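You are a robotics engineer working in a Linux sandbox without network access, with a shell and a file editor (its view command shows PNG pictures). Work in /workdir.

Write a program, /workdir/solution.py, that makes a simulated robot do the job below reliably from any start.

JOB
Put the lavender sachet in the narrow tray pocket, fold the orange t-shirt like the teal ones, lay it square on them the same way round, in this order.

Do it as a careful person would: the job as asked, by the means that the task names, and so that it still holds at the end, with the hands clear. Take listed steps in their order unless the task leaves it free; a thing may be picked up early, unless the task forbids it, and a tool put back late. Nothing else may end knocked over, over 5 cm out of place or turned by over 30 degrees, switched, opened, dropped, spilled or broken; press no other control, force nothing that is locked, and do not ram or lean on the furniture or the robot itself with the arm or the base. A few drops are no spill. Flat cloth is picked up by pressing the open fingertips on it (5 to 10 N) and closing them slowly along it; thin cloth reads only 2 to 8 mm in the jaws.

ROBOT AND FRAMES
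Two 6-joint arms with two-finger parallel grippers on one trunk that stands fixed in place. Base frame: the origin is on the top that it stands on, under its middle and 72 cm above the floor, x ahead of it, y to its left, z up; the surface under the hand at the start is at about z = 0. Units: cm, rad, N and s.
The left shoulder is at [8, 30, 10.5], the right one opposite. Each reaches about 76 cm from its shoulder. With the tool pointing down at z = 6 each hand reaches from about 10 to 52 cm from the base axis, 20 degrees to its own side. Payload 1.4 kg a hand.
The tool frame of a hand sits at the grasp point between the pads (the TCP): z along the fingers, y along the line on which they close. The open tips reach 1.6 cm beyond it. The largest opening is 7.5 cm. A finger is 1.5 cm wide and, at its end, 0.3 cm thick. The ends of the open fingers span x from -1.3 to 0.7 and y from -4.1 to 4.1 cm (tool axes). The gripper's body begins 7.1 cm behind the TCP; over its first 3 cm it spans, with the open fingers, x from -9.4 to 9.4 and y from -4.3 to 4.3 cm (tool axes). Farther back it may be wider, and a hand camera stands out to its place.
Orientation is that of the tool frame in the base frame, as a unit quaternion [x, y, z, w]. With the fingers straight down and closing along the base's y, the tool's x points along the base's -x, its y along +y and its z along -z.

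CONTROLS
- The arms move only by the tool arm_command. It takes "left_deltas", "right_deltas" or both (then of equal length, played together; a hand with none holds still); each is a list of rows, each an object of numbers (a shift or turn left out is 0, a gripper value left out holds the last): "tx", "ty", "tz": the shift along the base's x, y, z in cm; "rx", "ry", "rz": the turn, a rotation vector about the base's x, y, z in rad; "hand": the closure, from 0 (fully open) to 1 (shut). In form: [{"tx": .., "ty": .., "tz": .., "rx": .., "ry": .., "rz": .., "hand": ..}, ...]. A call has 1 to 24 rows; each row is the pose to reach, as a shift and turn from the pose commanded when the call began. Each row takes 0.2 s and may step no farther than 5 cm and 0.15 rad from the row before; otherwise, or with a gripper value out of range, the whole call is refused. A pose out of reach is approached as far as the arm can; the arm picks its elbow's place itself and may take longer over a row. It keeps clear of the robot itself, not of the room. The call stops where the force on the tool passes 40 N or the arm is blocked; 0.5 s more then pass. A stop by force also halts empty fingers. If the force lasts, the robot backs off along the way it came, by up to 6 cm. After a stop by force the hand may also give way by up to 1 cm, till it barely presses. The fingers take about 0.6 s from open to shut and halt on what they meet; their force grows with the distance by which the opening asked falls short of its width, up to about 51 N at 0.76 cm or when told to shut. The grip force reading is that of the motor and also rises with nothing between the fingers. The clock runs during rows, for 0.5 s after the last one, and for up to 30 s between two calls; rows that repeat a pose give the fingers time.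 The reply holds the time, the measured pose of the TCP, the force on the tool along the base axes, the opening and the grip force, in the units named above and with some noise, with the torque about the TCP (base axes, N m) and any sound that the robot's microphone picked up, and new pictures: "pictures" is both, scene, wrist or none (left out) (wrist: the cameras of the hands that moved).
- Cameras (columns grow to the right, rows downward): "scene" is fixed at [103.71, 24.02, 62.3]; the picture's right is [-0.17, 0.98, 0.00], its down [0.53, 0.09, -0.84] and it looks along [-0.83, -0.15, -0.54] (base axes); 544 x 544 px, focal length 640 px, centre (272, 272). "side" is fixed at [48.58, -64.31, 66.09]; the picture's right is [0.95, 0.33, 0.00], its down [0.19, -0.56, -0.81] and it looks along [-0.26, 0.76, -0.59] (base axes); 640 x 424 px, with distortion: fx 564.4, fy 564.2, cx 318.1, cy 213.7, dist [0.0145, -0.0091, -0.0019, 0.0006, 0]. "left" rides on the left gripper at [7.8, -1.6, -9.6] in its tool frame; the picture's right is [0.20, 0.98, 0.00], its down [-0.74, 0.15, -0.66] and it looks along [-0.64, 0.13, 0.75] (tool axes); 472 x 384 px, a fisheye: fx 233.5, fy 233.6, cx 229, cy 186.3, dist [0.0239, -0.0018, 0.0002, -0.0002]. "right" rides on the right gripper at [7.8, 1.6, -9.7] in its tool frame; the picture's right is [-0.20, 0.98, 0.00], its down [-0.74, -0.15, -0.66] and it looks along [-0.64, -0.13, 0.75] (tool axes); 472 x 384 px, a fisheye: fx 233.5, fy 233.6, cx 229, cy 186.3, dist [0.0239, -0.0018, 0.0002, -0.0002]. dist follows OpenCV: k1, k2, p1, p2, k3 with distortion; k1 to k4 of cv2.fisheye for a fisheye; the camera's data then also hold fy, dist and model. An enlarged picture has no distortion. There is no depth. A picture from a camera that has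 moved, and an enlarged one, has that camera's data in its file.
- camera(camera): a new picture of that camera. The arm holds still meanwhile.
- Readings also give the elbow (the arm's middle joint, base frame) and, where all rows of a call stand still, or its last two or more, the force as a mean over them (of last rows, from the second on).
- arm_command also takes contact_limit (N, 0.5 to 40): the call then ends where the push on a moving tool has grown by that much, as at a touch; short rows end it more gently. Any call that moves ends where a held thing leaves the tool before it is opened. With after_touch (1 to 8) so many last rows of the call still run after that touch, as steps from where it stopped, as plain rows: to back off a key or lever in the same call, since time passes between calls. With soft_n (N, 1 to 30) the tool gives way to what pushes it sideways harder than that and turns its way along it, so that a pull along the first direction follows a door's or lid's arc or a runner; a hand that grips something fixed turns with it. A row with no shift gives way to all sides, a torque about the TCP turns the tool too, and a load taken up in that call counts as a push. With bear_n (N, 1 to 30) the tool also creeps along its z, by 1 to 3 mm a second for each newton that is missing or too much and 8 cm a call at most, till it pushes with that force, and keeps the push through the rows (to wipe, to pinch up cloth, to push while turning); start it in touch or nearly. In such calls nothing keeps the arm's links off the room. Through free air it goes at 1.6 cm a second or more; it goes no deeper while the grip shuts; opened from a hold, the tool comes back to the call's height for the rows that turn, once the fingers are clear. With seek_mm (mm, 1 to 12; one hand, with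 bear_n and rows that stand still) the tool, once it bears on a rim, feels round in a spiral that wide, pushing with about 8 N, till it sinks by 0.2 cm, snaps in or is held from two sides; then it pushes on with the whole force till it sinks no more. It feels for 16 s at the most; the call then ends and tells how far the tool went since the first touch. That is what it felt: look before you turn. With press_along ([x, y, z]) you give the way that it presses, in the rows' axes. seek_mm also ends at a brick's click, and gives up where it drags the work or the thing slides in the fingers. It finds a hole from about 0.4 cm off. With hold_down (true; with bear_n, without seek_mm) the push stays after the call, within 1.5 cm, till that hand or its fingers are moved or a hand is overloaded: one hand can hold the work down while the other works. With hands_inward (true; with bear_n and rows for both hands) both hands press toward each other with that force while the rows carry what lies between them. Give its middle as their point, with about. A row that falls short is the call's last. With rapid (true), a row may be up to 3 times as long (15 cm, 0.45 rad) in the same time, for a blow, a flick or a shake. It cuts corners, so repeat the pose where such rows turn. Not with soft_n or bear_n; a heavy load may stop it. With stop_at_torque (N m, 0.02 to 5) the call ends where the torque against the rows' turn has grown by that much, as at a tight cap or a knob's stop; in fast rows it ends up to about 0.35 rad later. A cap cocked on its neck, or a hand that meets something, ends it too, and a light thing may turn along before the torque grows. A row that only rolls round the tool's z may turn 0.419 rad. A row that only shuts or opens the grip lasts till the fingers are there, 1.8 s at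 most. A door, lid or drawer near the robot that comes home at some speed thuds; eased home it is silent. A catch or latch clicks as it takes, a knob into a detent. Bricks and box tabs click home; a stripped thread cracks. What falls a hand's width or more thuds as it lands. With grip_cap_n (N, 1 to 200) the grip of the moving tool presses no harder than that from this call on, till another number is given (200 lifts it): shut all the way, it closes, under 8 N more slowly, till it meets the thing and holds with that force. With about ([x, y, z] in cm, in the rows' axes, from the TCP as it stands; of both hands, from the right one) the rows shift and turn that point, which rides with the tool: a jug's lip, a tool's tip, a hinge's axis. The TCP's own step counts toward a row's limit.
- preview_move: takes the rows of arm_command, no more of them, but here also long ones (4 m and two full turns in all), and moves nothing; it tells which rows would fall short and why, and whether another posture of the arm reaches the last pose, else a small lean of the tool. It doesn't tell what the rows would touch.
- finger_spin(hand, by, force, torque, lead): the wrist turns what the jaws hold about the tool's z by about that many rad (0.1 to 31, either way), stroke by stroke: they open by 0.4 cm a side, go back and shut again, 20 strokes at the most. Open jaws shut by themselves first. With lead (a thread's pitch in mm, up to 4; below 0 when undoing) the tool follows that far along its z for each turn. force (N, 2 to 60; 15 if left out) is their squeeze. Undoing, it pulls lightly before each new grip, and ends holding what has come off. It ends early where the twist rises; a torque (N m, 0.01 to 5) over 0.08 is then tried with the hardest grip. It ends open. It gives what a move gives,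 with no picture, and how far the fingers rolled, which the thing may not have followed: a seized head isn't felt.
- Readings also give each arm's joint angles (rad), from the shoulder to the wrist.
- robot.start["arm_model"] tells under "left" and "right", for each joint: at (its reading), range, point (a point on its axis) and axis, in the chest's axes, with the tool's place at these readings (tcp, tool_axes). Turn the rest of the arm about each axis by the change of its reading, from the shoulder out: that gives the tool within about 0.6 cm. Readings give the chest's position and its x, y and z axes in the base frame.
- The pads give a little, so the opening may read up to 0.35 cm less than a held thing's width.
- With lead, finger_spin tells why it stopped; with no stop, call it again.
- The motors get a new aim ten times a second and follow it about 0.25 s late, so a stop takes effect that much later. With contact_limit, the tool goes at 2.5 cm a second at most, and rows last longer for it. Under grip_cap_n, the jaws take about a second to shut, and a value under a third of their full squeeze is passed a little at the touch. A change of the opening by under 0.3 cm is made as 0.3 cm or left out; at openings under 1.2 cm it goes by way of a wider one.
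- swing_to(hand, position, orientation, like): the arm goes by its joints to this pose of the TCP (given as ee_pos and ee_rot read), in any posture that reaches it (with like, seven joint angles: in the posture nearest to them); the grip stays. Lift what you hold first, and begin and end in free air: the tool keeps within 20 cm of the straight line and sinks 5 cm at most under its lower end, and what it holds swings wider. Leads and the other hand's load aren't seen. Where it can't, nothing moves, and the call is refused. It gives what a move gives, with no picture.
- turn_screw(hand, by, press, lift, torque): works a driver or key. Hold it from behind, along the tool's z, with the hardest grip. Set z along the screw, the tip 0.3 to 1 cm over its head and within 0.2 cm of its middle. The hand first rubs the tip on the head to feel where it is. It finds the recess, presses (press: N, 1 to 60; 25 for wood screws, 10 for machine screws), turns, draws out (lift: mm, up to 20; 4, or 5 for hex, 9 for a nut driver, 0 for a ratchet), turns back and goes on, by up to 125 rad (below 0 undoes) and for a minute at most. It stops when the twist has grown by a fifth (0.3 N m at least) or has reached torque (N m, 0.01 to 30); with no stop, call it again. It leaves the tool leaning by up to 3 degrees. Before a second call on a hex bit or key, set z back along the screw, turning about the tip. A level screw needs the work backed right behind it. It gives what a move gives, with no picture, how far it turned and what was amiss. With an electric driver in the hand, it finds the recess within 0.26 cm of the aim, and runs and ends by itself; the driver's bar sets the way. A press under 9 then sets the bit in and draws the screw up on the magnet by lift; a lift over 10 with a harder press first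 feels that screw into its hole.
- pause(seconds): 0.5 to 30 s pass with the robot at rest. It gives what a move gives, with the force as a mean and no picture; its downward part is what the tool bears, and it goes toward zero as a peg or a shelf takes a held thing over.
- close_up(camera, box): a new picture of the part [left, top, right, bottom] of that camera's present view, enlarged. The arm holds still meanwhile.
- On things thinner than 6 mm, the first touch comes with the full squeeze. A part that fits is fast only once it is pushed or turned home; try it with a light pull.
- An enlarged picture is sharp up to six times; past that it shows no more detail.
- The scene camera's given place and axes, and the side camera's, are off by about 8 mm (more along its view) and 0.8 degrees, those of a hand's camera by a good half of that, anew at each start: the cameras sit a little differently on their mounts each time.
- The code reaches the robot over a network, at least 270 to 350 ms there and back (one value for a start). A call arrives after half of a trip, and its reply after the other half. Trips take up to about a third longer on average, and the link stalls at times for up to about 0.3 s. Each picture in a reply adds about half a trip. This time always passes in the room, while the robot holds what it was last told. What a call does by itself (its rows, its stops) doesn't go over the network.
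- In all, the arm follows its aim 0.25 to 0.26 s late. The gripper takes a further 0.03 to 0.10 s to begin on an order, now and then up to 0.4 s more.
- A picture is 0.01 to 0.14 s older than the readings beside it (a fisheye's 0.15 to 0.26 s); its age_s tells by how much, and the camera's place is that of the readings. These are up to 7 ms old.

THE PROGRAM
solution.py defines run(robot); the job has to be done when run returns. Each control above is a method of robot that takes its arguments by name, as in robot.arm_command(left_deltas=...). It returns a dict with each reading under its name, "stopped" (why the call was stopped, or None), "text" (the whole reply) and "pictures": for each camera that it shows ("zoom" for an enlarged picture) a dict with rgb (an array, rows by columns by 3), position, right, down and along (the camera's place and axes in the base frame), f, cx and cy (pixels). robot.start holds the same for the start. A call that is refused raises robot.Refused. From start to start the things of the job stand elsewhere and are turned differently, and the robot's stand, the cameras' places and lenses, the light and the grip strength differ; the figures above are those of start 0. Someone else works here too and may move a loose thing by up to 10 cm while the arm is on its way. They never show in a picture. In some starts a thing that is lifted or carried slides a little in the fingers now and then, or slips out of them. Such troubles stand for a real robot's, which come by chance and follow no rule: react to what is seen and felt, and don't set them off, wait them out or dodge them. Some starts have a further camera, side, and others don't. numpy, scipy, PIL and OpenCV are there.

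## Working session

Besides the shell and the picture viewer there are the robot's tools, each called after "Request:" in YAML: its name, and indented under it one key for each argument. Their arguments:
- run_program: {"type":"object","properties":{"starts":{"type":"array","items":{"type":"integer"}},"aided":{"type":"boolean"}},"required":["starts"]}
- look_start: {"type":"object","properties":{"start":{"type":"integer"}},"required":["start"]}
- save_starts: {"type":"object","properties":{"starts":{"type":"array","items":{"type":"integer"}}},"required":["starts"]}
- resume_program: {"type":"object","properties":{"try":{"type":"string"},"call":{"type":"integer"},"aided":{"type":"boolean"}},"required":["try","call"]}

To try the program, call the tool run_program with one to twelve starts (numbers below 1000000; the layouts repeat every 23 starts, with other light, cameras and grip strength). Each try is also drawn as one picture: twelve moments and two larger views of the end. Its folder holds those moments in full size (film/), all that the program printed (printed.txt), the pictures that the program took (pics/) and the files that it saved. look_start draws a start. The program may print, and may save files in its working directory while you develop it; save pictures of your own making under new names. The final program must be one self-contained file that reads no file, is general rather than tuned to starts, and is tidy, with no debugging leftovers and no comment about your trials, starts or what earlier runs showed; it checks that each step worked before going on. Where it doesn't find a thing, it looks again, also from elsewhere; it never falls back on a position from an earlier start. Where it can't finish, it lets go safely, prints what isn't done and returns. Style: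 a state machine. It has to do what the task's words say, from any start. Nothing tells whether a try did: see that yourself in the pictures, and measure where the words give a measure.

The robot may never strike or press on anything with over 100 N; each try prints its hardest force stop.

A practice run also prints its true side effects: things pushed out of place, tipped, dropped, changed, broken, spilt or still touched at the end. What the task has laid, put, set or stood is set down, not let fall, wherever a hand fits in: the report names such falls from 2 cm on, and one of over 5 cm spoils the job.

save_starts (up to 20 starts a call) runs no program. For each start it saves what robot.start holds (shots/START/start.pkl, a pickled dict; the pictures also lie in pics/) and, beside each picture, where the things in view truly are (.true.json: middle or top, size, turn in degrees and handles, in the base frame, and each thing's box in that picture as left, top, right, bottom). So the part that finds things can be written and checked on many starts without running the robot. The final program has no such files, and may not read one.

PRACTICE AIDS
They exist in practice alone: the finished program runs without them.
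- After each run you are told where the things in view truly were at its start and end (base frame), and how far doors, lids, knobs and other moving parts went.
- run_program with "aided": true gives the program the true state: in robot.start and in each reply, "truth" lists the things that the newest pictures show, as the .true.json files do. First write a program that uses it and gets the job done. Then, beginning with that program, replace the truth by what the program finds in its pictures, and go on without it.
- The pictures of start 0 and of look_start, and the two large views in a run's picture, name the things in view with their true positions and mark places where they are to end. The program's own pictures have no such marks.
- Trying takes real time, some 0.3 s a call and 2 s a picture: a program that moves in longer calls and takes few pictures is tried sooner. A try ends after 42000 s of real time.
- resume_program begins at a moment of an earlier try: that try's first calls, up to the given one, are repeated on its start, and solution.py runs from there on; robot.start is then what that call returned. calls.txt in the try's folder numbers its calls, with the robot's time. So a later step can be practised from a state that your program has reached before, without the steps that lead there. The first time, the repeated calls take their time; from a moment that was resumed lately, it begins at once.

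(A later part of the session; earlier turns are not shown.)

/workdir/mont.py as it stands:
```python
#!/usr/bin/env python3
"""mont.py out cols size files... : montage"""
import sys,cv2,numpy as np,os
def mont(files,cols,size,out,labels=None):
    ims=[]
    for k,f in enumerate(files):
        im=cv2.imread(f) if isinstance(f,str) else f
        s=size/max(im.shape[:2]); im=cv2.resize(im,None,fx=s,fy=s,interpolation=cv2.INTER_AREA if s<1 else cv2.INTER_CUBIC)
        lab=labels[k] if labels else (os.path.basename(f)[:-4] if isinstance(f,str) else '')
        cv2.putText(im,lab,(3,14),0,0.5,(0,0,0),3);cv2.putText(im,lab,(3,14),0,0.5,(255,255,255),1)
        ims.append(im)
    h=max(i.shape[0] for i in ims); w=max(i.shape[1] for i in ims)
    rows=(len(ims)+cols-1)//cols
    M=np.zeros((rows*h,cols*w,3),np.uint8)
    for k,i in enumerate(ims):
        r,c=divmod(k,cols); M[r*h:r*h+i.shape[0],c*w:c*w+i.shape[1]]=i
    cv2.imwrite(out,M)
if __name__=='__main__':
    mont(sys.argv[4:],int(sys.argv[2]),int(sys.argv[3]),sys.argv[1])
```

Request:
run_program:
  starts: [0,1,3,4,5,6,8,10,11,12,14,20]
  aided: true

```text
start 0: the program ran to its end; ended at 143 s after 44 calls; force stops 0; side effects: none; picture: runs/010_start0/film.png
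truly, at the start (base frame, cm): lavender sachet middle [51.0, 12.0, 1.1], turned 100.0 degrees; narrow tray pocket top [47.3, 30.2, 0.6], turned 91.0 degrees; orange t-shirt middle [28.8, -18.3, 3.2], its own corners (two of the hem, then the upper outer ends) [[36.7, -18.8, 0.1], [29.4, -18.7, 0.1], [25.1, -7.9, 0.1], [33.3, -26.6, 0.1]], the middle of its top edge [20.7, -15.1, 0.5], 21% lying open; folded teal t-shirt middle [30.9, 29.8, 3.7], turned 91.0 degrees; laundry tray middle [34.1, 30.0, 1.2], turned 91.0 degrees; folded teal t-shirt middle [30.6, 30.1, 1.6], turned 90.0 degrees
truly, at the end (base frame, cm): lavender sachet middle [46.9, 30.5, 1.7], turned 95.0 degrees; narrow tray pocket top [47.3, 30.2, 0.6], turned 91.0 degrees; orange t-shirt middle [29.7, 28.5, 7.4], its own corners (two of the hem, then the upper outer ends) [[31.8, 15.1, 1.9], [35.9, 24.9, 5.3], [19.9, 23.9, 5.1], [29.1, 26.5, 5.5]], the middle of its top edge [33.4, 28.3, 6.2], 20% lying open; folded teal t-shirt middle [30.9, 29.8, 3.7], turned 91.0 degrees; folded teal t-shirt middle [30.6, 30.1, 1.6], turned 90.0 degrees; laundry tray middle [34.0, 30.0, 1.2], turned 91.0 degrees

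start 1: the program ran to its end; ended at 56 s after 18 calls; force stops 0; side effects: none; picture: runs/010_start1/film.png
truly, at the start (base frame, cm): lavender sachet middle [50.2, 17.1, 1.1], turned 96.0 degrees; narrow tray pocket top [44.6, 34.4, 0.6], turned 84.0 degrees; orange t-shirt middle [34.2, -14.9, 3.2], its own corners (two of the hem, then the upper outer ends) [[42.0, -13.5, 0.1], [34.9, -15.1, 0.1], [28.2, -5.6, 0.1], [40.5, -21.9, 0.1]], the middle of its top edge [25.6, -13.6, 0.5], 21% lying open; laundry tray middle [31.4, 35.8, 1.2], turned 84.0 degrees; folded teal t-shirt middle [28.3, 35.9, 3.7], turned 84.0 degrees; folded teal t-shirt middle [28.2, 36.8, 1.6], turned 83.0 degrees; bulb guard middle [35.7, -28.3, -32.5], turned 90.0 degrees
truly, at the end (base frame, cm): lavender sachet middle [44.7, 34.8, 1.7], turned 83.0 degrees; narrow tray pocket top [44.6, 34.4, 0.6], turned 84.0 degrees; orange t-shirt middle [44.4, 17.0, 2.5], its own corners (two of the hem, then the upper outer ends) [[32.6, 21.4, 0.2], [36.7, 20.9, 1.1], [54.2, 21.5, 3.1], [42.7, 12.4, 0.1]], the middle of its top edge [40.3, 23.0, 2.9], 24% lying open; folded teal t-shirt middle [28.3, 35.9, 3.7], turned 84.0 degrees; laundry tray middle [31.4, 35.8, 1.2], turned 84.0 degrees; folded teal t-shirt middle [28.1, 36.8, 1.6], turned 83.0 degrees; tap pin middle [38.7, 10.0, -30.8], turned 90.0 degrees; cone disc middle [34.6, 17.1, -34.2], turned 90.0 degrees; cone disc middle [42.7, 17.1, -34.2], turned 90.0 degrees; cone disc middle [34.6, 25.2, -34.2], turned 90.0 degrees; green draining board middle [30.5, 22.5, -34.9], turned 90.0 degrees
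trouble stopped in row 1 (left hand): the arm was blocked (hand on the other arm); the commanded pose is now the measured one

start 3: the program ran to its end; ended at 84 s after 29 calls; force stops 0; side effects: none; picture: runs/010_start3/film.png
truly, at the start (base frame, cm): lavender sachet middle [48.7, 11.8, 1.1], turned 84.0 degrees; narrow tray pocket top [46.7, 31.2, 0.6], turned 94.0 degrees; orange t-shirt middle [37.5, -20.8, 3.2], its own corners (two of the hem, then the upper outer ends) [[45.4, -20.7, 0.1], [38.1, -21.2, 0.1], [33.0, -10.7, 0.1], [42.6, -28.8, 0.1]], the middle of its top edge [29.2, -18.2, 0.5], 20% lying open; folded teal t-shirt middle [30.4, 29.9, 3.7], turned 94.0 degrees; laundry tray middle [33.5, 30.3, 1.2], turned 94.0 degrees; folded teal t-shirt middle [29.9, 30.0, 1.6], turned 93.0 degrees
truly, at the end (base frame, cm): lavender sachet middle [43.4, 11.1, 1.1], turned 89.0 degrees; narrow tray pocket top [46.7, 31.2, 0.6], turned 94.0 degrees; orange t-shirt middle [36.8, -5.8, 0.7], its own corners (two of the hem, then the upper outer ends) [[14.1, -20.9, 0.9], [14.5, 10.2, 0.8], [45.5, 10.0, 0.9], [48.0, -20.9, 0.1]], the middle of its top edge [56.6, -5.4, 0.2], 90% lying open; folded teal t-shirt middle [30.4, 29.9, 3.7], turned 94.0 degrees; laundry tray middle [33.5, 30.3, 1.2], turned 94.0 degrees; folded teal t-shirt middle [29.9, 30.0, 1.6], turned 93.0 degrees; rod stand middle [30.5, -15.0, -29.4], turned 90.0 degrees
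trouble stopped in row 1 (left hand): the arm was blocked (hand on the other arm); the commanded pose is now the measured one

start 4: the program ran to its end; ended at 138 s after 42 calls; force stops 0; side effects: guest tee is still touched; picture: runs/010_start4/film.png
truly, at the start (base frame, cm): lavender sachet middle [48.6, 10.5, 1.1], turned 80.0 degrees; narrow tray pocket top [46.8, 30.7, 0.6], turned 91.0 degrees; orange t-shirt middle [31.5, -18.8, 3.2], its own corners (two of the hem, then the upper outer ends) [[38.9, -21.7, 0.1], [32.0, -19.4, 0.1], [31.2, -7.8, 0.1], [33.3, -28.1, 0.1]], the middle of its top edge [24.9, -13.2, 0.5], 21% lying open; folded teal t-shirt middle [30.5, 30.1, 3.7], turned 92.0 degrees; laundry tray middle [33.6, 30.4, 1.2], turned 91.0 degrees; folded teal t-shirt middle [30.0, 30.4, 1.6], turned 91.0 degrees
truly, at the end (base frame, cm): lavender sachet middle [46.7, 30.8, 1.7], turned 91.0 degrees; narrow tray pocket top [46.8, 30.7, 0.6], turned 91.0 degrees; orange t-shirt middle [31.0, 30.4, 6.3], its own corners (two of the hem, then the upper outer ends) [[25.6, 17.4, 1.9], [28.2, 41.1, 5.2], [27.1, 34.7, 5.6], [27.5, 12.0, 1.8]], the middle of its top edge [31.2, 34.0, 7.6], 32% lying open; folded teal t-shirt middle [30.4, 30.1, 3.7], turned 92.0 degrees; folded teal t-shirt middle [30.0, 30.4, 1.6], turned 91.0 degrees; laundry tray middle [33.6, 30.4, 1.2], turned 91.0 degrees
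trouble stopped in row 19 (left hand): the arm was blocked (forearm on something outside); the commanded pose is now the measured one

start 5: the program ran to its end; ended at 142 s after 45 calls; force stops 0; side effects: none; picture: runs/010_start5/film.png
truly, at the start (base frame, cm): lavender sachet middle [53.4, 8.0, 1.1], turned 92.0 degrees; narrow tray pocket top [49.7, 25.5, 0.6], turned 87.0 degrees; orange t-shirt middle [36.6, -24.0, 3.2], its own corners (two of the hem, then the upper outer ends) [[44.5, -24.0, 0.1], [37.2, -24.4, 0.1], [32.1, -13.9, 0.1], [41.7, -32.0, 0.1]], the middle of its top edge [28.3, -21.3, 0.5], 21% lying open; folded teal t-shirt middle [33.4, 26.1, 3.7], turned 88.0 degrees; laundry tray middle [36.5, 26.2, 1.2], turned 87.0 degrees; folded teal t-shirt middle [33.2, 26.7, 1.6], turned 87.0 degrees
truly, at the end (base frame, cm): lavender sachet middle [49.3, 25.5, 1.7], turned 84.0 degrees; narrow tray pocket top [49.7, 25.5, 0.6], turned 87.0 degrees; orange t-shirt middle [31.5, 24.0, 7.5], its own corners (two of the hem, then the upper outer ends) [[39.5, 16.1, 2.8], [37.5, 32.4, 4.9], [26.6, 16.9, 4.7], [27.5, 16.2, 2.2]], the middle of its top edge [30.9, 25.5, 6.3], 19% lying open; folded teal t-shirt middle [33.4, 26.1, 3.7], turned 88.0 degrees; folded teal t-shirt middle [33.2, 26.7, 1.6], turned 87.0 degrees; laundry tray middle [36.5, 26.2, 1.2], turned 87.0 degrees

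start 6: the program ran to its end; ended at 47 s after 15 calls; force stops 0; side effects: none; picture: runs/010_start6/film.png
truly, at the start (base frame, cm): lavender sachet middle [50.8, 12.0, 1.1], turned 87.0 degrees; narrow tray pocket top [46.4, 30.0, 0.6], turned 89.0 degrees; orange t-shirt middle [30.8, -14.8, 3.2], its own corners (two of the hem, then the upper outer ends) [[38.7, -15.8, 0.1], [31.4, -15.2, 0.1], [27.8, -4.2, 0.1], [34.8, -23.3, 0.1]], the middle of its top edge [23.0, -11.0, 0.5], 20% lying open; folded teal t-shirt middle [30.0, 30.0, 3.7], turned 90.0 degrees; laundry tray middle [33.1, 30.2, 1.2], turned 89.0 degrees; folded teal t-shirt middle [29.8, 30.5, 1.6], turned 89.0 degrees
truly, at the end (base frame, cm): lavender sachet middle [46.6, 30.0, 1.7], turned 88.0 degrees; narrow tray pocket top [46.4, 30.0, 0.6], turned 89.0 degrees; orange t-shirt middle [56.1, 14.0, 1.5], its own corners (two of the hem, then the upper outer ends) [[49.2, 18.3, 4.6], [55.4, 13.2, 0.7], [54.7, 15.0, 4.4], [42.3, 17.8, 1.6]], the middle of its top edge [43.1, 8.4, 1.7], 25% lying open; folded teal t-shirt middle [30.0, 30.0, 3.7], turned 90.0 degrees; folded teal t-shirt middle [29.8, 30.5, 1.6], turned 89.0 degrees; laundry tray middle [33.1, 30.2, 1.2], turned 89.0 degrees
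trouble no grasp right [49.37812488 16.47017172]

start 8: the program ran to its end; ended at 147 s after 44 calls; force stops 0; side effects: none; picture: runs/010_start8/film.png
truly, at the start (base frame, cm): lavender sachet middle [49.2, 10.2, 1.1], turned 106.0 degrees; narrow tray pocket top [46.7, 30.5, 0.6], turned 92.0 degrees; orange t-shirt middle [35.1, -21.3, 3.2], its own corners (two of the hem, then the upper outer ends) [[43.0, -21.9, 0.1], [35.7, -21.7, 0.1], [31.5, -10.8, 0.1], [39.4, -29.7, 0.1]], the middle of its top edge [27.1, -17.9, 0.5], 20% lying open; folded teal t-shirt middle [30.3, 29.8, 3.7], turned 92.0 degrees; laundry tray middle [33.4, 30.1, 1.2], turned 92.0 degrees; folded teal t-shirt middle [29.8, 30.1, 1.6], turned 91.0 degrees
truly, at the end (base frame, cm): lavender sachet middle [46.6, 30.2, 1.7], turned 93.0 degrees; narrow tray pocket top [46.6, 30.5, 0.6], turned 92.0 degrees; orange t-shirt middle [29.6, 22.8, 5.6], its own corners (two of the hem, then the upper outer ends) [[40.1, 5.5, 1.6], [21.8, 10.6, 0.2], [25.3, 19.6, 5.7], [23.5, 25.9, 4.8]], the middle of its top edge [28.1, 31.7, 8.7], 30% lying open; folded teal t-shirt middle [30.3, 29.8, 3.7], turned 92.0 degrees; folded teal t-shirt middle [29.8, 30.1, 1.6], turned 91.0 degrees; laundry tray middle [33.4, 30.1, 1.2], turned 92.0 degrees

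start 10: the program ran to its end; ended at 154 s after 44 calls; force stops 1, the hardest at 40 N; side effects: guest tee is still touched; picture: runs/010_start10/film.png
truly, at the start (base frame, cm): lavender sachet middle [53.1, 7.5, 1.1], turned 98.0 degrees; narrow tray pocket top [49.9, 24.5, 0.6], turned 87.0 degrees; orange t-shirt middle [32.9, -22.5, 3.2], its own corners (two of the hem, then the upper outer ends) [[40.8, -21.9, 0.1], [33.6, -22.9, 0.1], [27.7, -12.8, 0.1], [38.6, -30.1, 0.1]], the middle of its top edge [24.5, -20.5, 0.5], 21% lying open; folded teal t-shirt middle [33.5, 25.1, 3.7], turned 88.0 degrees; laundry tray middle [36.6, 25.2, 1.2], turned 87.0 degrees; folded teal t-shirt middle [33.3, 25.7, 1.6], turned 87.0 degrees
truly, at the end (base frame, cm): lavender sachet middle [49.5, 24.8, 1.7], turned 86.0 degrees; narrow tray pocket top [49.9, 24.5, 0.6], turned 87.0 degrees; orange t-shirt middle [22.7, -12.6, 1.6], its own corners (two of the hem, then the upper outer ends) [[15.1, -22.0, 0.1], [18.5, -2.2, 1.0], [19.3, -3.3, 1.7], [25.5, -20.3, 3.2]], the middle of its top edge [22.0, -10.8, 1.7], 29% lying open; folded teal t-shirt middle [33.5, 25.1, 3.7], turned 88.0 degrees; folded teal t-shirt middle [33.3, 25.7, 1.6], turned 87.0 degrees; laundry tray middle [36.6, 25.2, 1.2], turned 87.0 degrees; rod stand middle [35.5, -20.0, -29.4], turned 90.0 degrees; green draining board middle [35.5, 12.5, -34.9], turned 90.0 degrees; cone disc middle [47.7, 7.1, -34.2], turned 90.0 degrees
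trouble stopped in row 10 (left hand): the force on the tool passed its limit at 40 N (the readings are from after the stop); the commanded pose is now the measured one

start 11: the program ran to its end; ended at 148 s after 44 calls; force stops 0; side effects: none; picture: runs/010_start11/film.png
truly, at the start (base frame, cm): lavender sachet middle [51.2, 10.9, 1.1], turned 106.0 degrees; narrow tray pocket top [45.9, 29.4, 0.6], turned 89.0 degrees; orange t-shirt middle [39.3, -13.7, 3.2], its own corners (two of the hem, then the upper outer ends) [[47.2, -13.0, 0.1], [40.0, -14.1, 0.1], [34.0, -4.1, 0.1], [45.2, -21.2, 0.1]], the middle of its top edge [30.9, -11.8, 0.5], 20% lying open; folded teal t-shirt middle [29.5, 29.5, 3.7], turned 89.0 degrees; laundry tray middle [32.7, 29.7, 1.2], turned 89.0 degrees; folded teal t-shirt middle [29.3, 30.0, 1.6], turned 88.0 degrees
truly, at the end (base frame, cm): lavender sachet middle [45.7, 28.8, 1.7], turned 89.0 degrees; narrow tray pocket top [45.9, 29.4, 0.6], turned 89.0 degrees; orange t-shirt middle [34.4, 15.5, 3.2], its own corners (two of the hem, then the upper outer ends) [[32.5, 16.1, 4.5], [29.7, 24.5, 7.9], [44.7, 16.0, 1.6], [26.9, 2.6, 0.1]], the middle of its top edge [43.5, 5.2, 0.2], 39% lying open; folded teal t-shirt middle [29.5, 29.5, 3.7], turned 89.0 degrees; folded teal t-shirt middle [29.3, 30.0, 1.6], turned 88.0 degrees; laundry tray middle [32.6, 29.7, 1.2], turned 89.0 degrees

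start 12: the program ran to its end; ended at 134 s after 44 calls; force stops 0; side effects: none; picture: runs/010_start12/film.png
truly, at the start (base frame, cm): lavender sachet middle [52.0, 20.3, 1.1], turned 111.0 degrees; narrow tray pocket top [45.1, 40.8, 0.6], turned 90.0 degrees; orange t-shirt middle [38.5, -10.6, 3.2], its own corners (two of the hem, then the upper outer ends) [[46.1, -12.9, 0.1], [39.0, -11.1, 0.1], [37.3, 0.4, 0.1], [40.9, -19.7, 0.1]], the middle of its top edge [31.4, -5.5, 0.5], 20% lying open; laundry tray middle [31.9, 40.8, 1.2], turned 90.0 degrees; folded teal t-shirt middle [28.7, 40.6, 3.7], turned 90.0 degrees; folded teal t-shirt middle [28.5, 41.0, 1.6], turned 89.0 degrees
truly, at the end (base frame, cm): lavender sachet middle [44.9, 40.3, 1.7], turned 90.0 degrees; narrow tray pocket top [45.1, 40.8, 0.6], turned 90.0 degrees; orange t-shirt middle [26.6, 38.1, 6.4], its own corners (two of the hem, then the upper outer ends) [[27.3, 29.8, 3.0], [19.6, 42.9, 5.4], [23.3, 38.9, 5.1], [19.3, 24.7, 0.2]], the middle of its top edge [24.1, 31.5, 5.1], 26% lying open; folded teal t-shirt middle [28.7, 40.6, 3.7], turned 90.0 degrees; folded teal t-shirt middle [28.5, 41.0, 1.6], turned 89.0 degrees; laundry tray middle [31.8, 40.8, 1.2], turned 90.0 degrees

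start 14: the program ran to its end; ended at 173 s after 48 calls; force stops 0; side effects: none; picture: runs/010_start14/film.png
truly, at the start (base frame, cm): lavender sachet middle [48.5, 13.9, 1.1], turned 78.0 degrees; narrow tray pocket top [45.1, 35.9, 0.6], turned 91.0 degrees; orange t-shirt middle [34.5, -16.4, 3.2], its own corners (two of the hem, then the upper outer ends) [[42.2, -18.3, 0.1], [35.1, -17.0, 0.1], [32.7, -5.5, 0.1], [37.5, -25.4, 0.1]], the middle of its top edge [27.2, -11.8, 0.5], 21% lying open; laundry tray middle [31.9, 35.7, 1.2], turned 91.0 degrees; folded teal t-shirt middle [28.7, 35.4, 3.7], turned 91.0 degrees; folded teal t-shirt middle [28.4, 35.7, 1.6], turned 90.0 degrees
truly, at the end (base frame, cm): lavender sachet middle [45.4, 35.6, 1.7], turned 90.0 degrees; narrow tray pocket top [45.1, 35.9, 0.6], turned 91.0 degrees; orange t-shirt middle [28.7, 28.6, 5.1], its own corners (two of the hem, then the upper outer ends) [[30.9, 14.2, 1.3], [14.4, 21.0, 2.2], [22.7, 36.9, 5.5], [31.7, 20.4, 0.7]], the middle of its top edge [26.4, 34.8, 7.1], 32% lying open; folded teal t-shirt middle [28.7, 35.4, 3.7], turned 91.0 degrees; folded teal t-shirt middle [28.4, 35.7, 1.6], turned 90.0 degrees; laundry tray middle [31.9, 35.7, 1.2], turned 91.0 degrees

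start 20: the program ran to its end; ended at 75 s after 24 calls; force stops 0; side effects: guest tee is still touched; picture: runs/010_start20/film.png
truly, at the start (base frame, cm): lavender sachet middle [50.1, 20.9, 1.1], turned 99.0 degrees; narrow tray pocket top [45.3, 39.5, 0.6], turned 87.0 degrees; orange t-shirt middle [35.1, -10.7, 3.2], its own corners (two of the hem, then the upper outer ends) [[42.9, -9.2, 0.1], [35.8, -10.9, 0.1], [29.0, -1.5, 0.1], [41.5, -17.6, 0.1]], the middle of its top edge [26.5, -9.5, 0.5], 21% lying open; laundry tray middle [32.1, 40.2, 1.2], turned 87.0 degrees; folded teal t-shirt middle [28.9, 40.2, 3.7], turned 88.0 degrees; folded teal t-shirt middle [28.7, 40.8, 1.6], turned 87.0 degrees
truly, at the end (base frame, cm): lavender sachet middle [49.8, 23.4, 1.1], turned 98.0 degrees; narrow tray pocket top [45.3, 39.5, 0.6], turned 87.0 degrees; orange t-shirt middle [36.6, 22.3, 2.7], its own corners (two of the hem, then the upper outer ends) [[31.7, 24.1, 1.0], [30.6, 21.7, 1.1], [56.1, 25.2, 2.4], [29.4, 24.0, 0.1]], the middle of its top edge [40.6, 24.8, 0.2], 29% lying open; folded teal t-shirt middle [28.9, 40.2, 3.7], turned 88.0 degrees; laundry tray middle [32.1, 40.2, 1.2], turned 87.0 degrees; folded teal t-shirt middle [28.7, 40.8, 1.6], turned 86.0 degrees; cone disc middle [42.7, 22.1, -34.2], turned 90.0 degrees
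trouble right cannot reach [27.61173904 43.50395172  7.72336753]
```

```bash
cd /workdir; for n in 0 1 3 4 5 6 8 10 11 12 14 20; do echo $n $(head -1 runs/010_start$n/log.txt) $(ls runs/010_start$n/pics/*zoom.png | wc -l) $(grep -c EMPTY runs/010_start$n/log.txt); done
cat > sheet.py <<'E'
import sys,glob,json,numpy as np,cv2
# sheet.py out cell kind run starts... : one row per start
out,cell,kind,run=sys.argv[1],int(sys.argv[2]),sys.argv[3],sys.argv[4]
rows=[]
for n in sys.argv[5:]:
    fs=sorted(glob.glob(f'runs/{run}_start{n}/pics/*_{kind}.png')); ims=[]
    for f in fs:
        im=cv2.imread(f); s=min(cell/im.shape[1],cell*.8/im.shape[0]); im=cv2.resize(im,None,fx=s,fy=s,interpolation=cv2.INTER_AREA)
        c=np.zeros((int(cell*.8)+1,cell,3),np.uint8); c[:im.shape[0],:im.shape[1]]=im[:c.shape[0],:cell]
        cv2.putText(c,n+':'+f.split('/')[-1][:3],(2,12),0,.45,(0,0,0),3); cv2.putText(c,n+':'+f.split('/')[-1][:3],(2,12),0,.45,(255,255,255),1); ims.append(c)
    rows.append(ims)
m=max(map(len,rows)); z=np.zeros((int(cell*.8)+1,cell,3),np.uint8)
cv2.imwrite(out,np.vstack([np.hstack(r+[z]*(m-len(r))) for r in rows]))
E
python3 sheet.py /tmp/a.png 240 zoom 010 0 1 3 4 5 6; python3 sheet.py /tmp/b.png 240 zoom 010 8 10 11 12 14 20
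```

```text
0 variant hem fold hemfirst anchored 0 8 0
1 variant collar fold sleevesfirst anchored 0 2 0
3 variant collar open twohand anchored 1 4 0
4 variant collar side hemfirst anchored 1 7 0
5 variant hem fold sleevesfirst anchored 0 8 0
6 variant collar fold twohand anchored 0 2 0
8 variant collar open hemfirst anchored 1 8 0
10 variant collar side sleevesfirst anchored 1 8 0
11 variant hem fold twohand anchored 0 7 1
12 variant collar fold hemfirst anchored 0 8 0
14 variant collar open sleevesfirst anchored 1 9 0
20 variant collar side twohand anchored 1 3 1
```

View /tmp/a.png

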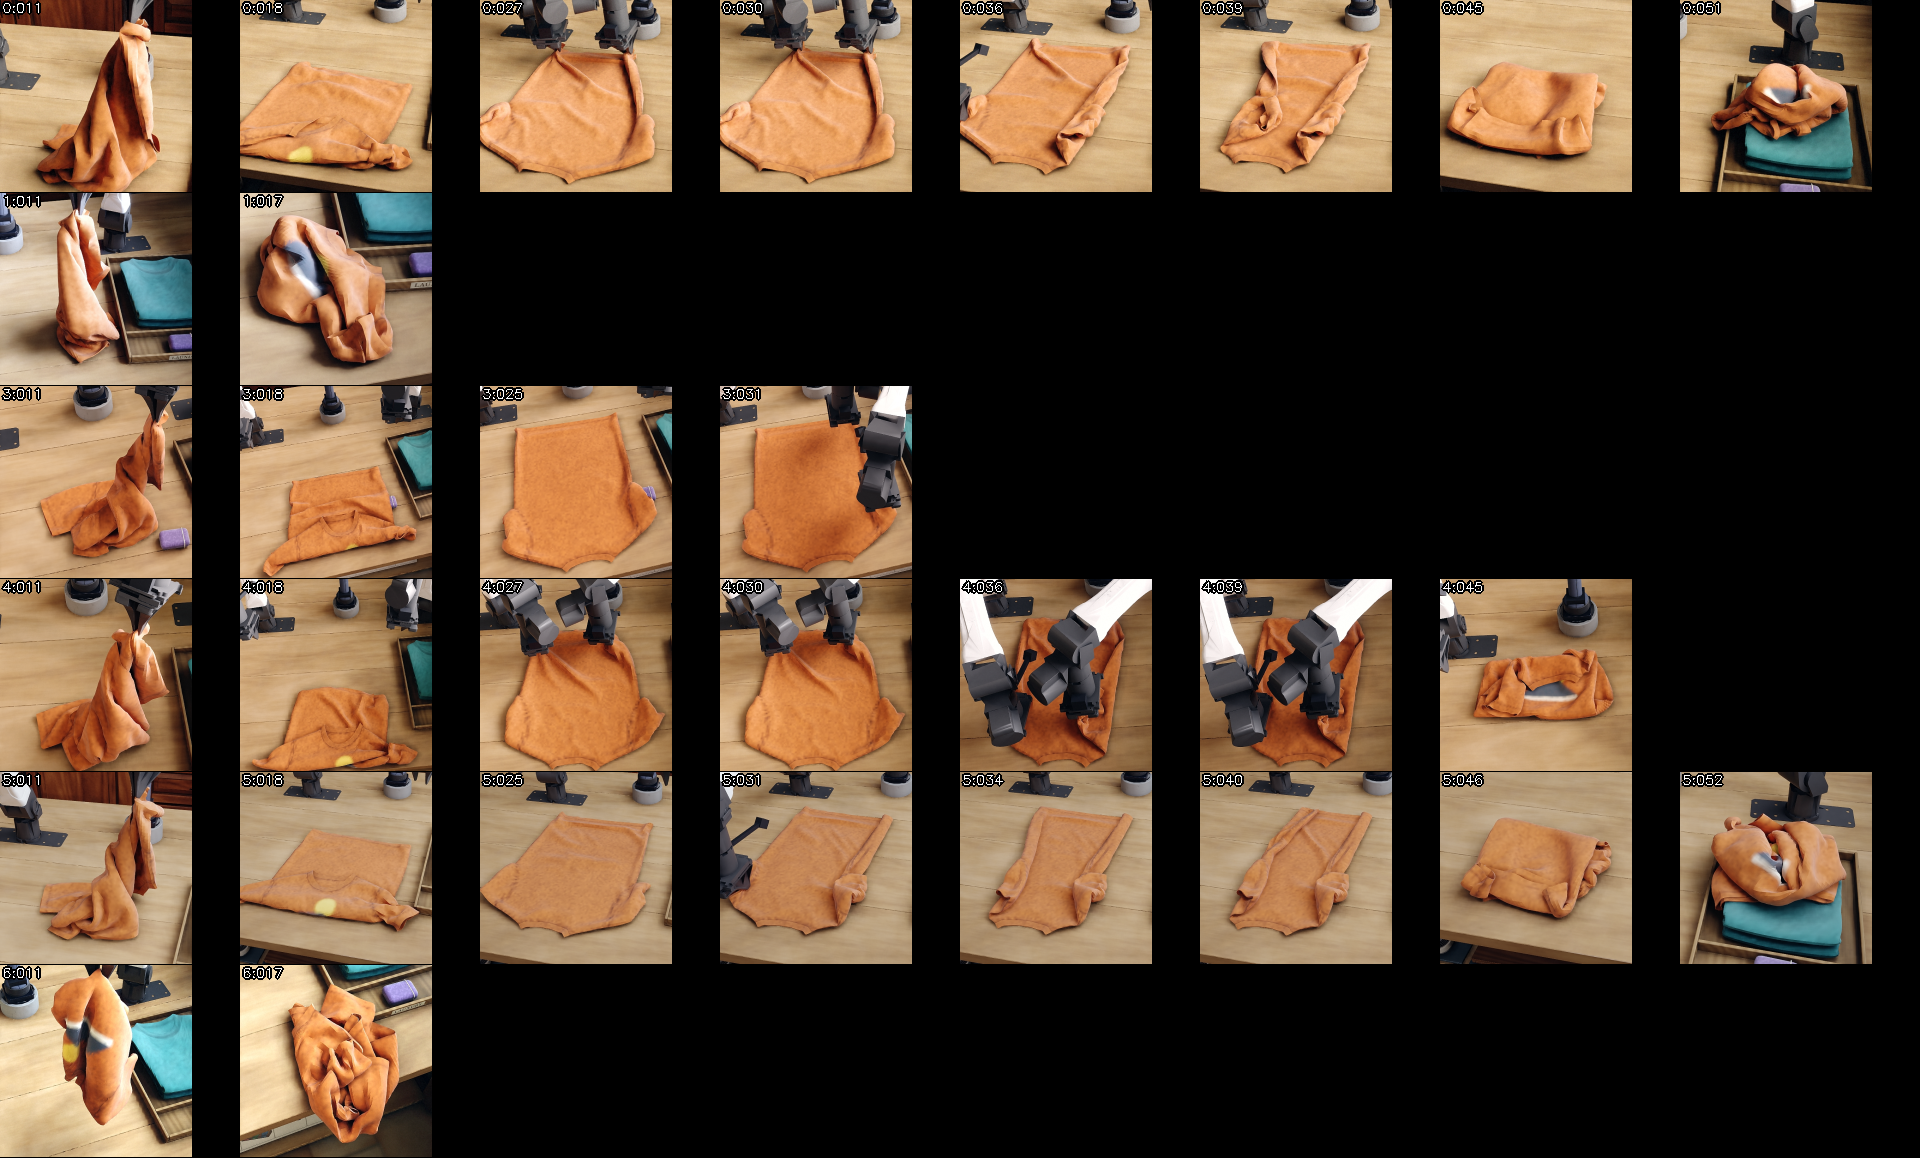

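View /tmp/b.png

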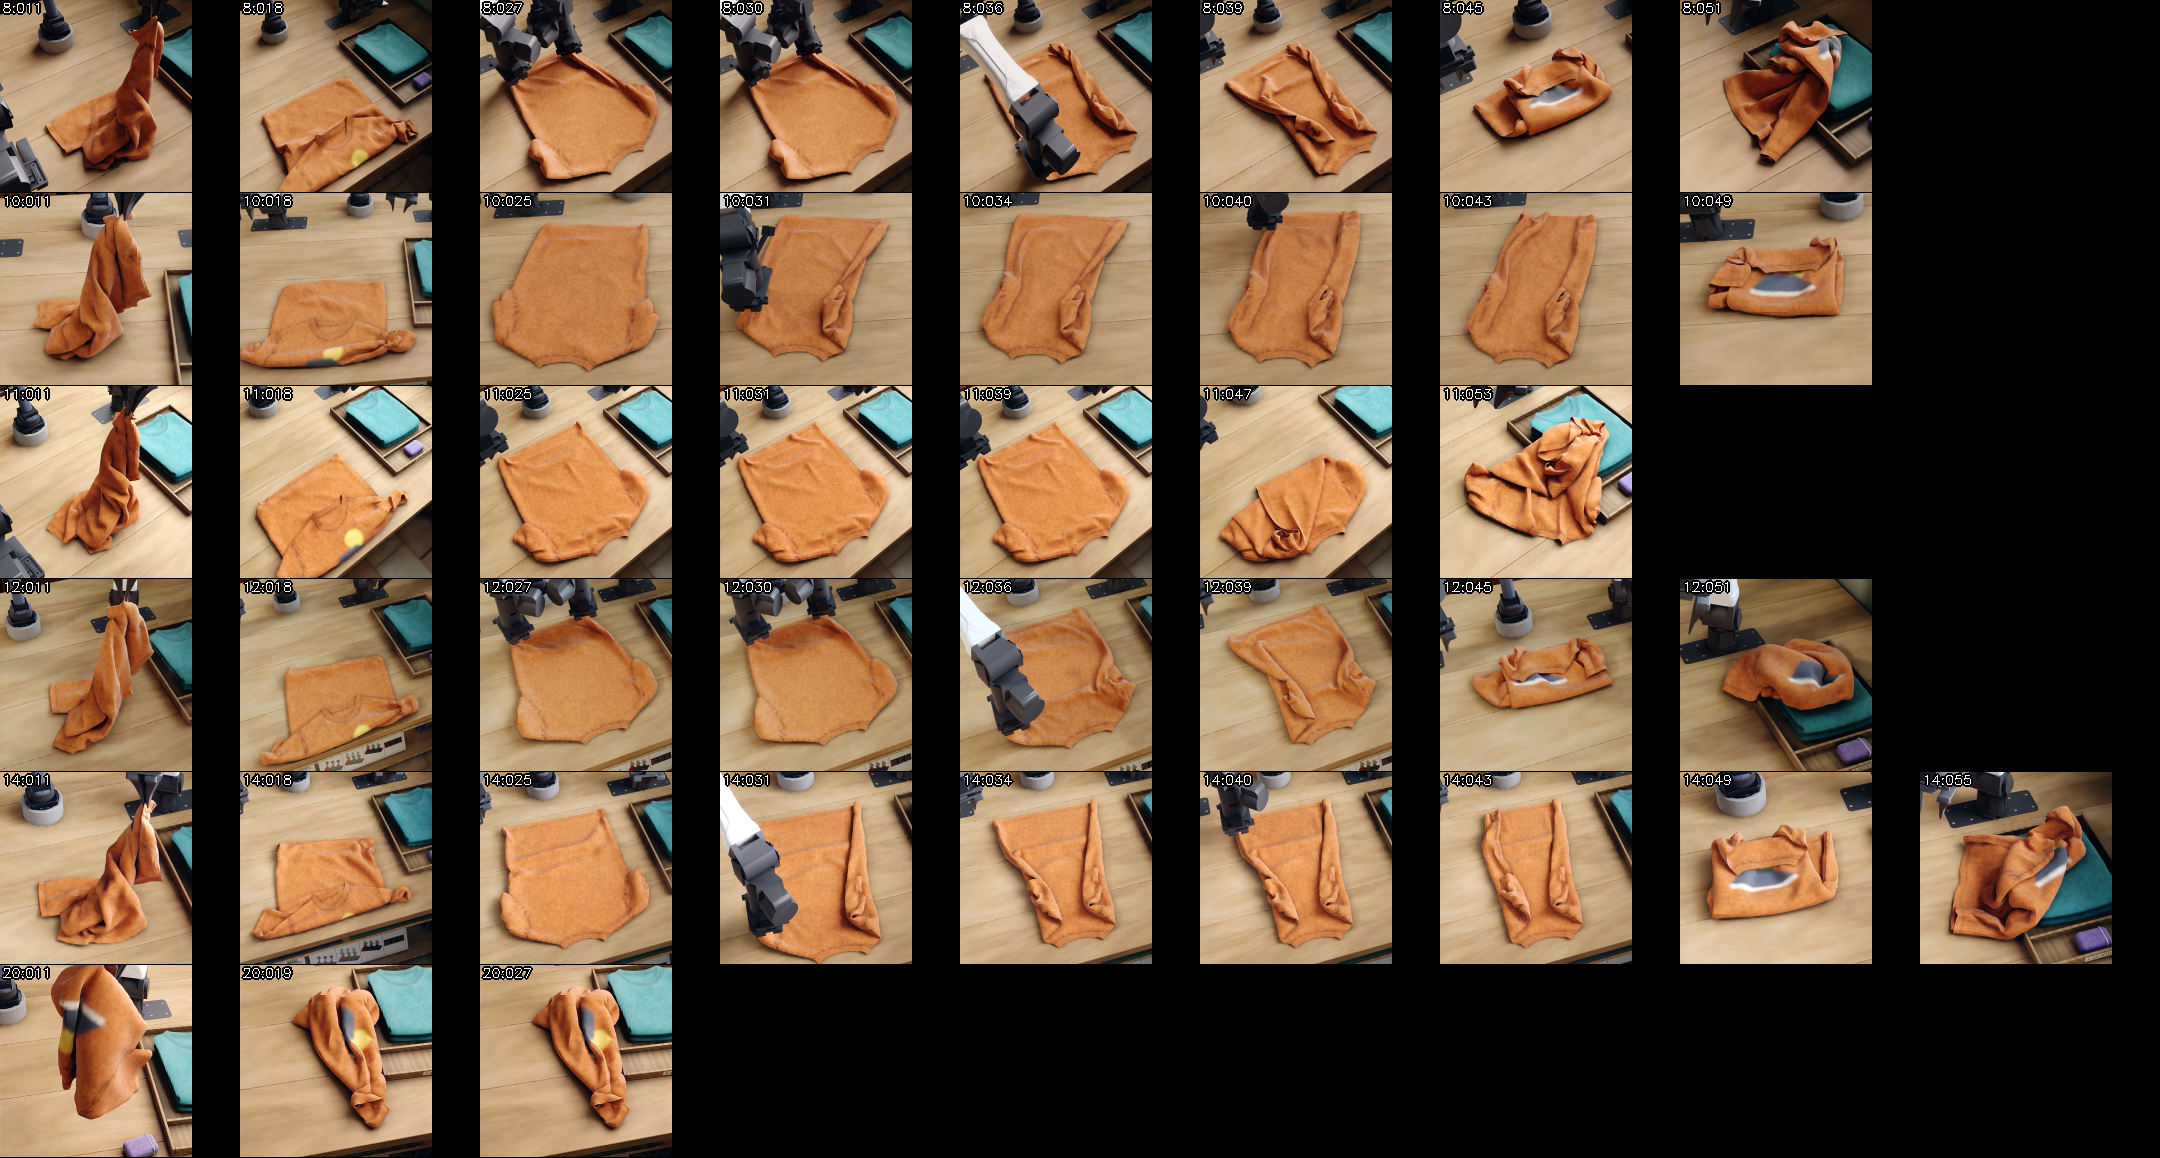

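```bash
cd /workdir
for n in 0 3 4 11; do echo == $n; grep -v TRUTH runs/010_start$n/log.txt | grep -E "stopped|reach|meet|EMPTY|TROUBLE|strip" | cut -c1-330; done; python3 mont.py /tmp/m.png 3 620 runs/010_start3/pics/{011_zoom,015_scene,018_zoom,021_scene,025_zoom}.png runs/010_start5/pics/025_zoom.png
```

```text
== 0
[67.1 real 84] l cmd[15.5  0.   3. ] at[15.43, 0.81, 3.99] Fz-1.7 w0.3 ['left hand out of reach, approached as far as the arm can: row 6 (row 6: the arm would meet the other arm; short by 1.2 cm and 0.017 rad)']
[68.7 real 46] l cmd[27.  15.5 22. ] at[15.48, 0.71, 4.01] Fz0.3 w1.4 ['left hand out of reach, approached as far as the arm can: row 1 (row 1: the arm would meet the other arm; short by 0.4 cm and 0.0 rad)']
[70.8 real 37] r cmd[ 15.5 -11.    3. ] at[15.71, -19.11, 2.93] Fz0.6 w0.39 ['right hand out of reach, approached as far as the arm can: row 1 (row 1: the arm would meet the other arm; short by 0.9 cm and 0.017 rad)']
[72.4 real 49] r cmd[ 27.  -26.5  22. ] at[15.5, -19.31, 2.86] Fz0.0 w1.38 ['right hand out of reach, approached as far as the arm can: row 1 (row 1: the arm would meet the other arm; short by 0.5 cm and 0.0 rad)']
strip -1.1050057951337438 38.352720222410646 39.45772601754439 [-3.2  1.  37.7 37.4] [ 10.2 -17.7  -9.4   7.9]
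== 3
[73.5 real 7] l cmd[44.5  9.3  9. ] at[40.85, 10.24, 11.12] Fz2.5 w3.91 r cmd[16.   9.6  9. ] at[18.37, 2.62, 11.37] Fz0.9 w3.94 ['left hand out of reach, approached as far as the arm can: row 9 (row 9: the arm would meet the other arm; short by 1.0 cm and 0.017 rad)', 'right hand out of reach, approached as far as the arm can: 
[75.2 real 9] l cmd[44.5  7.3  0.7] at[43.36, 9.35, 5.64] Fz-2.3 w3.91 r cmd[16.   7.6  0.7] at[16.13, 7.74, 4.81] Fz-1.2 w3.94 ['left hand out of reach, approached as far as the arm can: row 3 (row 3: the arm would meet the other arm; short by 1.3 cm and 0.017 rad)', 'right hand out of reach, approached as far as the arm can: r
[76.7 real 30] l cmd[44.5  0.9  3.2] at[43.45, 9.37, 5.65] Fz-0.7 w0.24 r cmd[16.   0.7  3.2] at[15.98, 7.89, 3.68] Fz1.0 w0.0 ['left hand out of reach, approached as far as the arm can: row 1 (row 1: the arm would meet the other arm; short by 1.7 cm and 0.017 rad)', 'stops so far: 1']
[78.5 real 54] l cmd[27.  15.8 22. ] at[43.7, 8.01, 7.92] Fz-2.6 w2.82 r cmd[ 27.  -26.2  22. ] at[16.1, 6.17, 6.1] Fz-4.2 w2.82 ['right hand out of reach, approached as far as the arm can: row 5 (row 5: the arm would meet the other arm; short by 0.5 cm and 0.0 rad)', 'stops so far: 1']
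[80.7 real 6] r cmd[ 47.  -20.3   9. ] at[20.9, 0.99, 6.81] Fz-1.7 w3.13 l cmd[ 15.6 -20.3   9. ] at[40.63, 2.95, 9.39] Fz4.5 w3.13 ['left hand out of reach, approached as far as the arm can: row 2 (row 2: the arm would meet the other arm; short by 2.0 cm and 0.035 rad)', 'right hand out of reach, approached as far as the arm ca
[82.5 real 5] r cmd[ 47.  -18.3   0.7] at[19.37, -1.17, 6.77] Fz-3.6 w4.01 l cmd[ 15.6 -18.3   0.7] at[40.52, 1.85, 9.99] Fz6.5 w4.01 ['left hand out of reach, approached as far as the arm can: row 1 (row 1: the arm would meet the other arm; short by 0.8 cm and 0.017 rad)', 'right hand out of reach, approached as far as the arm 
[83.4 real 3] r cmd[ 47.  -11.5   3.2] at[18.94, -1.37, 6.84] Fz0.2 w0.0 l cmd[ 15.6 -11.4   3.2] at[40.88, 1.86, 10.03] Fz0.7 w0.0 ['left hand out of reach, approached as far as the arm can: row 1 (row 1: the arm would meet the other arm; short by 2.1 cm and 0.0 rad)', 'right hand out of reach, approached as far as the arm can:
TROUBLE stopped in row 1 (left hand): the arm was blocked (hand on the other arm); the commanded pose is now the measured one
== 4
[78.2 real 53] l cmd[15.5  0.4  3. ] at[15.45, 1.17, 4.45] Fz-2.5 w0.35 ['left hand out of reach, approached as far as the arm can: row 6 (row 6: the arm would meet the other arm; short by 1.5 cm and 0.035 rad)']
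[79.8 real 37] l cmd[27.  15.9 22. ] at[15.49, 1.16, 4.46] Fz-0.3 w1.34 ['left hand out of reach, approached as far as the arm can: row 1 (row 1: the arm would meet the other arm; short by 0.4 cm and 0.0 rad)']
[81.5 real 29] r cmd[ 15.5 -10.6   3. ] at[15.87, -18.49, 3.13] Fz1.0 w0.29 ['right hand out of reach, approached as far as the arm can: row 1 (row 1: the arm would meet the other arm; short by 0.7 cm and 0.017 rad)']
[83.1 real 37] r cmd[ 27.  -26.1  22. ] at[15.71, -18.68, 3.1] Fz1.2 w1.41 ['right hand out of reach, approached as far as the arm can: row 1 (row 1: the arm would meet the other arm; short by 0.4 cm and 0.0 rad)']
[92.0 real 130] l cmd[38.9 -4.1  3.3] at[38.91, -2.92, 5.73] Fz-3.1 w0.58 ['left hand out of reach, approached as far as the arm can: row 8 (row 8: the arm would meet the other arm; short by 0.3 cm and 0.0 rad)']
[93.5 real 90] l cmd[27.  15.9 22. ] at[39.11, -3.15, 5.53] Fz1.7 w1.38 ['left hand out of reach, approached as far as the arm can: row 1 (row 1: the arm would meet the other arm; short by 0.4 cm and 0.035 rad)']
[95.3 real 58] r cmd[ 39.9 -16.    3.3] at[39.21, -19.16, 1.9] Fz5.4 w0.61 ['right hand out of reach, approached as far as the arm can: row 1 (row 1: the arm would meet the other arm; short by 1.7 cm and 0.052 rad)']
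[96.3 real 49] r cmd[ 27.  -26.1  22. ] at[39.19, -19.01, 1.87] Fz5.3 w1.44 ['right hand out of reach, approached as far as the arm can: row 1 (row 1: the arm would meet the other arm; short by 0.4 cm and 0.0 rad)']
strip -3.415838884246573 35.967912557349884 39.38375144159646 [-2.2 30.4 35.  -4.6] [-16.5 -16.9   7.5   7.2]
[137.6 real 91] l cmd[30.1 42.2  8.3] at[29.98, 39.62, 9.66] Fz-0.9 w0.83 ['the left forearm leant on something, up to 16 N', 'stops so far: 1', 'stopped in row 19 (left hand): the arm was blocked (forearm on something outside); the commanded pose is now the measured one']
TROUBLE stopped in row 19 (left hand): the arm was blocked (forearm on something outside); the commanded pose is now the measured one
== 11
[67.7 real 7] l cmd[44.1  7.   9. ] at[42.65, 7.32, 10.19] Fz-3.2 w3.95 r cmd[16.   6.9  9. ] at[16.51, 5.48, 9.46] Fz-2.3 w3.98 ['left hand out of reach, approached as far as the arm can: row 8 (row 8: the arm would meet the other arm; short by 1.6 cm and 0.017 rad)', 'right hand out of reach, approached as far as the arm can: 
[69.1 real 3] l cmd[44.1  7.   0.7] at[42.67, 7.32, 10.14] Fz-0.5 w3.95 r cmd[16.   6.9  0.7] at[16.49, 6.5, 6.97] Fz1.9 w3.98 ['left hand out of reach, approached as far as the arm can: row 1 (row 1: the arm would meet the other arm; short by 3.1 cm and 0.052 rad)']
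[81.4 real 14] r cmd[ 41.7 -23.    9. ] at[40.4, -23.32, 9.17] Fz-2.1 w3.95 l cmd[ 15.9 -19.2   9. ] at[17.26, -16.38, 9.61] Fz-3.2 w4.03 ['left hand out of reach, approached as far as the arm can: row 20 (row 20: the arm would meet the other arm; short by 0.8 cm and 0.07 rad)']
[82.7 real 4] r cmd[ 41.7 -23.    0.7] at[41.26, -23.13, 6.86] Fz-0.5 w3.95 l cmd[ 15.9 -19.2   0.7] at[17.25, -16.55, 9.37] Fz-1.4 w4.03 ['left hand out of reach, approached as far as the arm can: row 1 (row 1: the arm would meet the other arm; short by 3.1 cm and 0.122 rad)']
[83.8 real 3] r cmd[ 42.5 -13.7   3.2] at[41.54, -22.9, 5.83] Fz0.5 w0.0 l cmd[ 16.4 -13.2   3.2] at[16.97, -17.15, 8.41] Fz-0.5 w0.0 ['left hand out of reach, approached as far as the arm can: row 1 (row 1: the arm would meet the other arm; short by 0.7 cm and 0.0 rad)']
strip -0.7069838961533464 39.583645611803284 40.29062950795663 [ 0.1 35.4 34.7 -1.6] [-15.8 -17.1  17.   13.5]
EMPTY ['left'][ WARN:0@0.043] global loadsave.cpp:275 findDecoder imread_('runs/010_start3/pics/021_scene.png'): can't open/read file: check file path/integrity
Traceback (most recent call last):
  File "/workdir/mont.py", line 19, in <module>
    mont(sys.argv[4:],int(sys.argv[2]),int(sys.argv[3]),sys.argv[1])
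    ~~~~^^^^^^^^^^^^^^^^^^^^^^^^^^^^^^^^^^^^^^^^^^^^^^^^^^^^^^^^^^^^
  File "/workdir/mont.py", line 8, in mont
    s=size/max(im.shape[:2]); im=cv2.resize(im,None,fx=s,fy=s,interpolation=cv2.INTER_AREA if s<1 else cv2.INTER_CUBIC)
               ^^^^^^^^
AttributeError: 'NoneType' object has no attribute 'shape'
```

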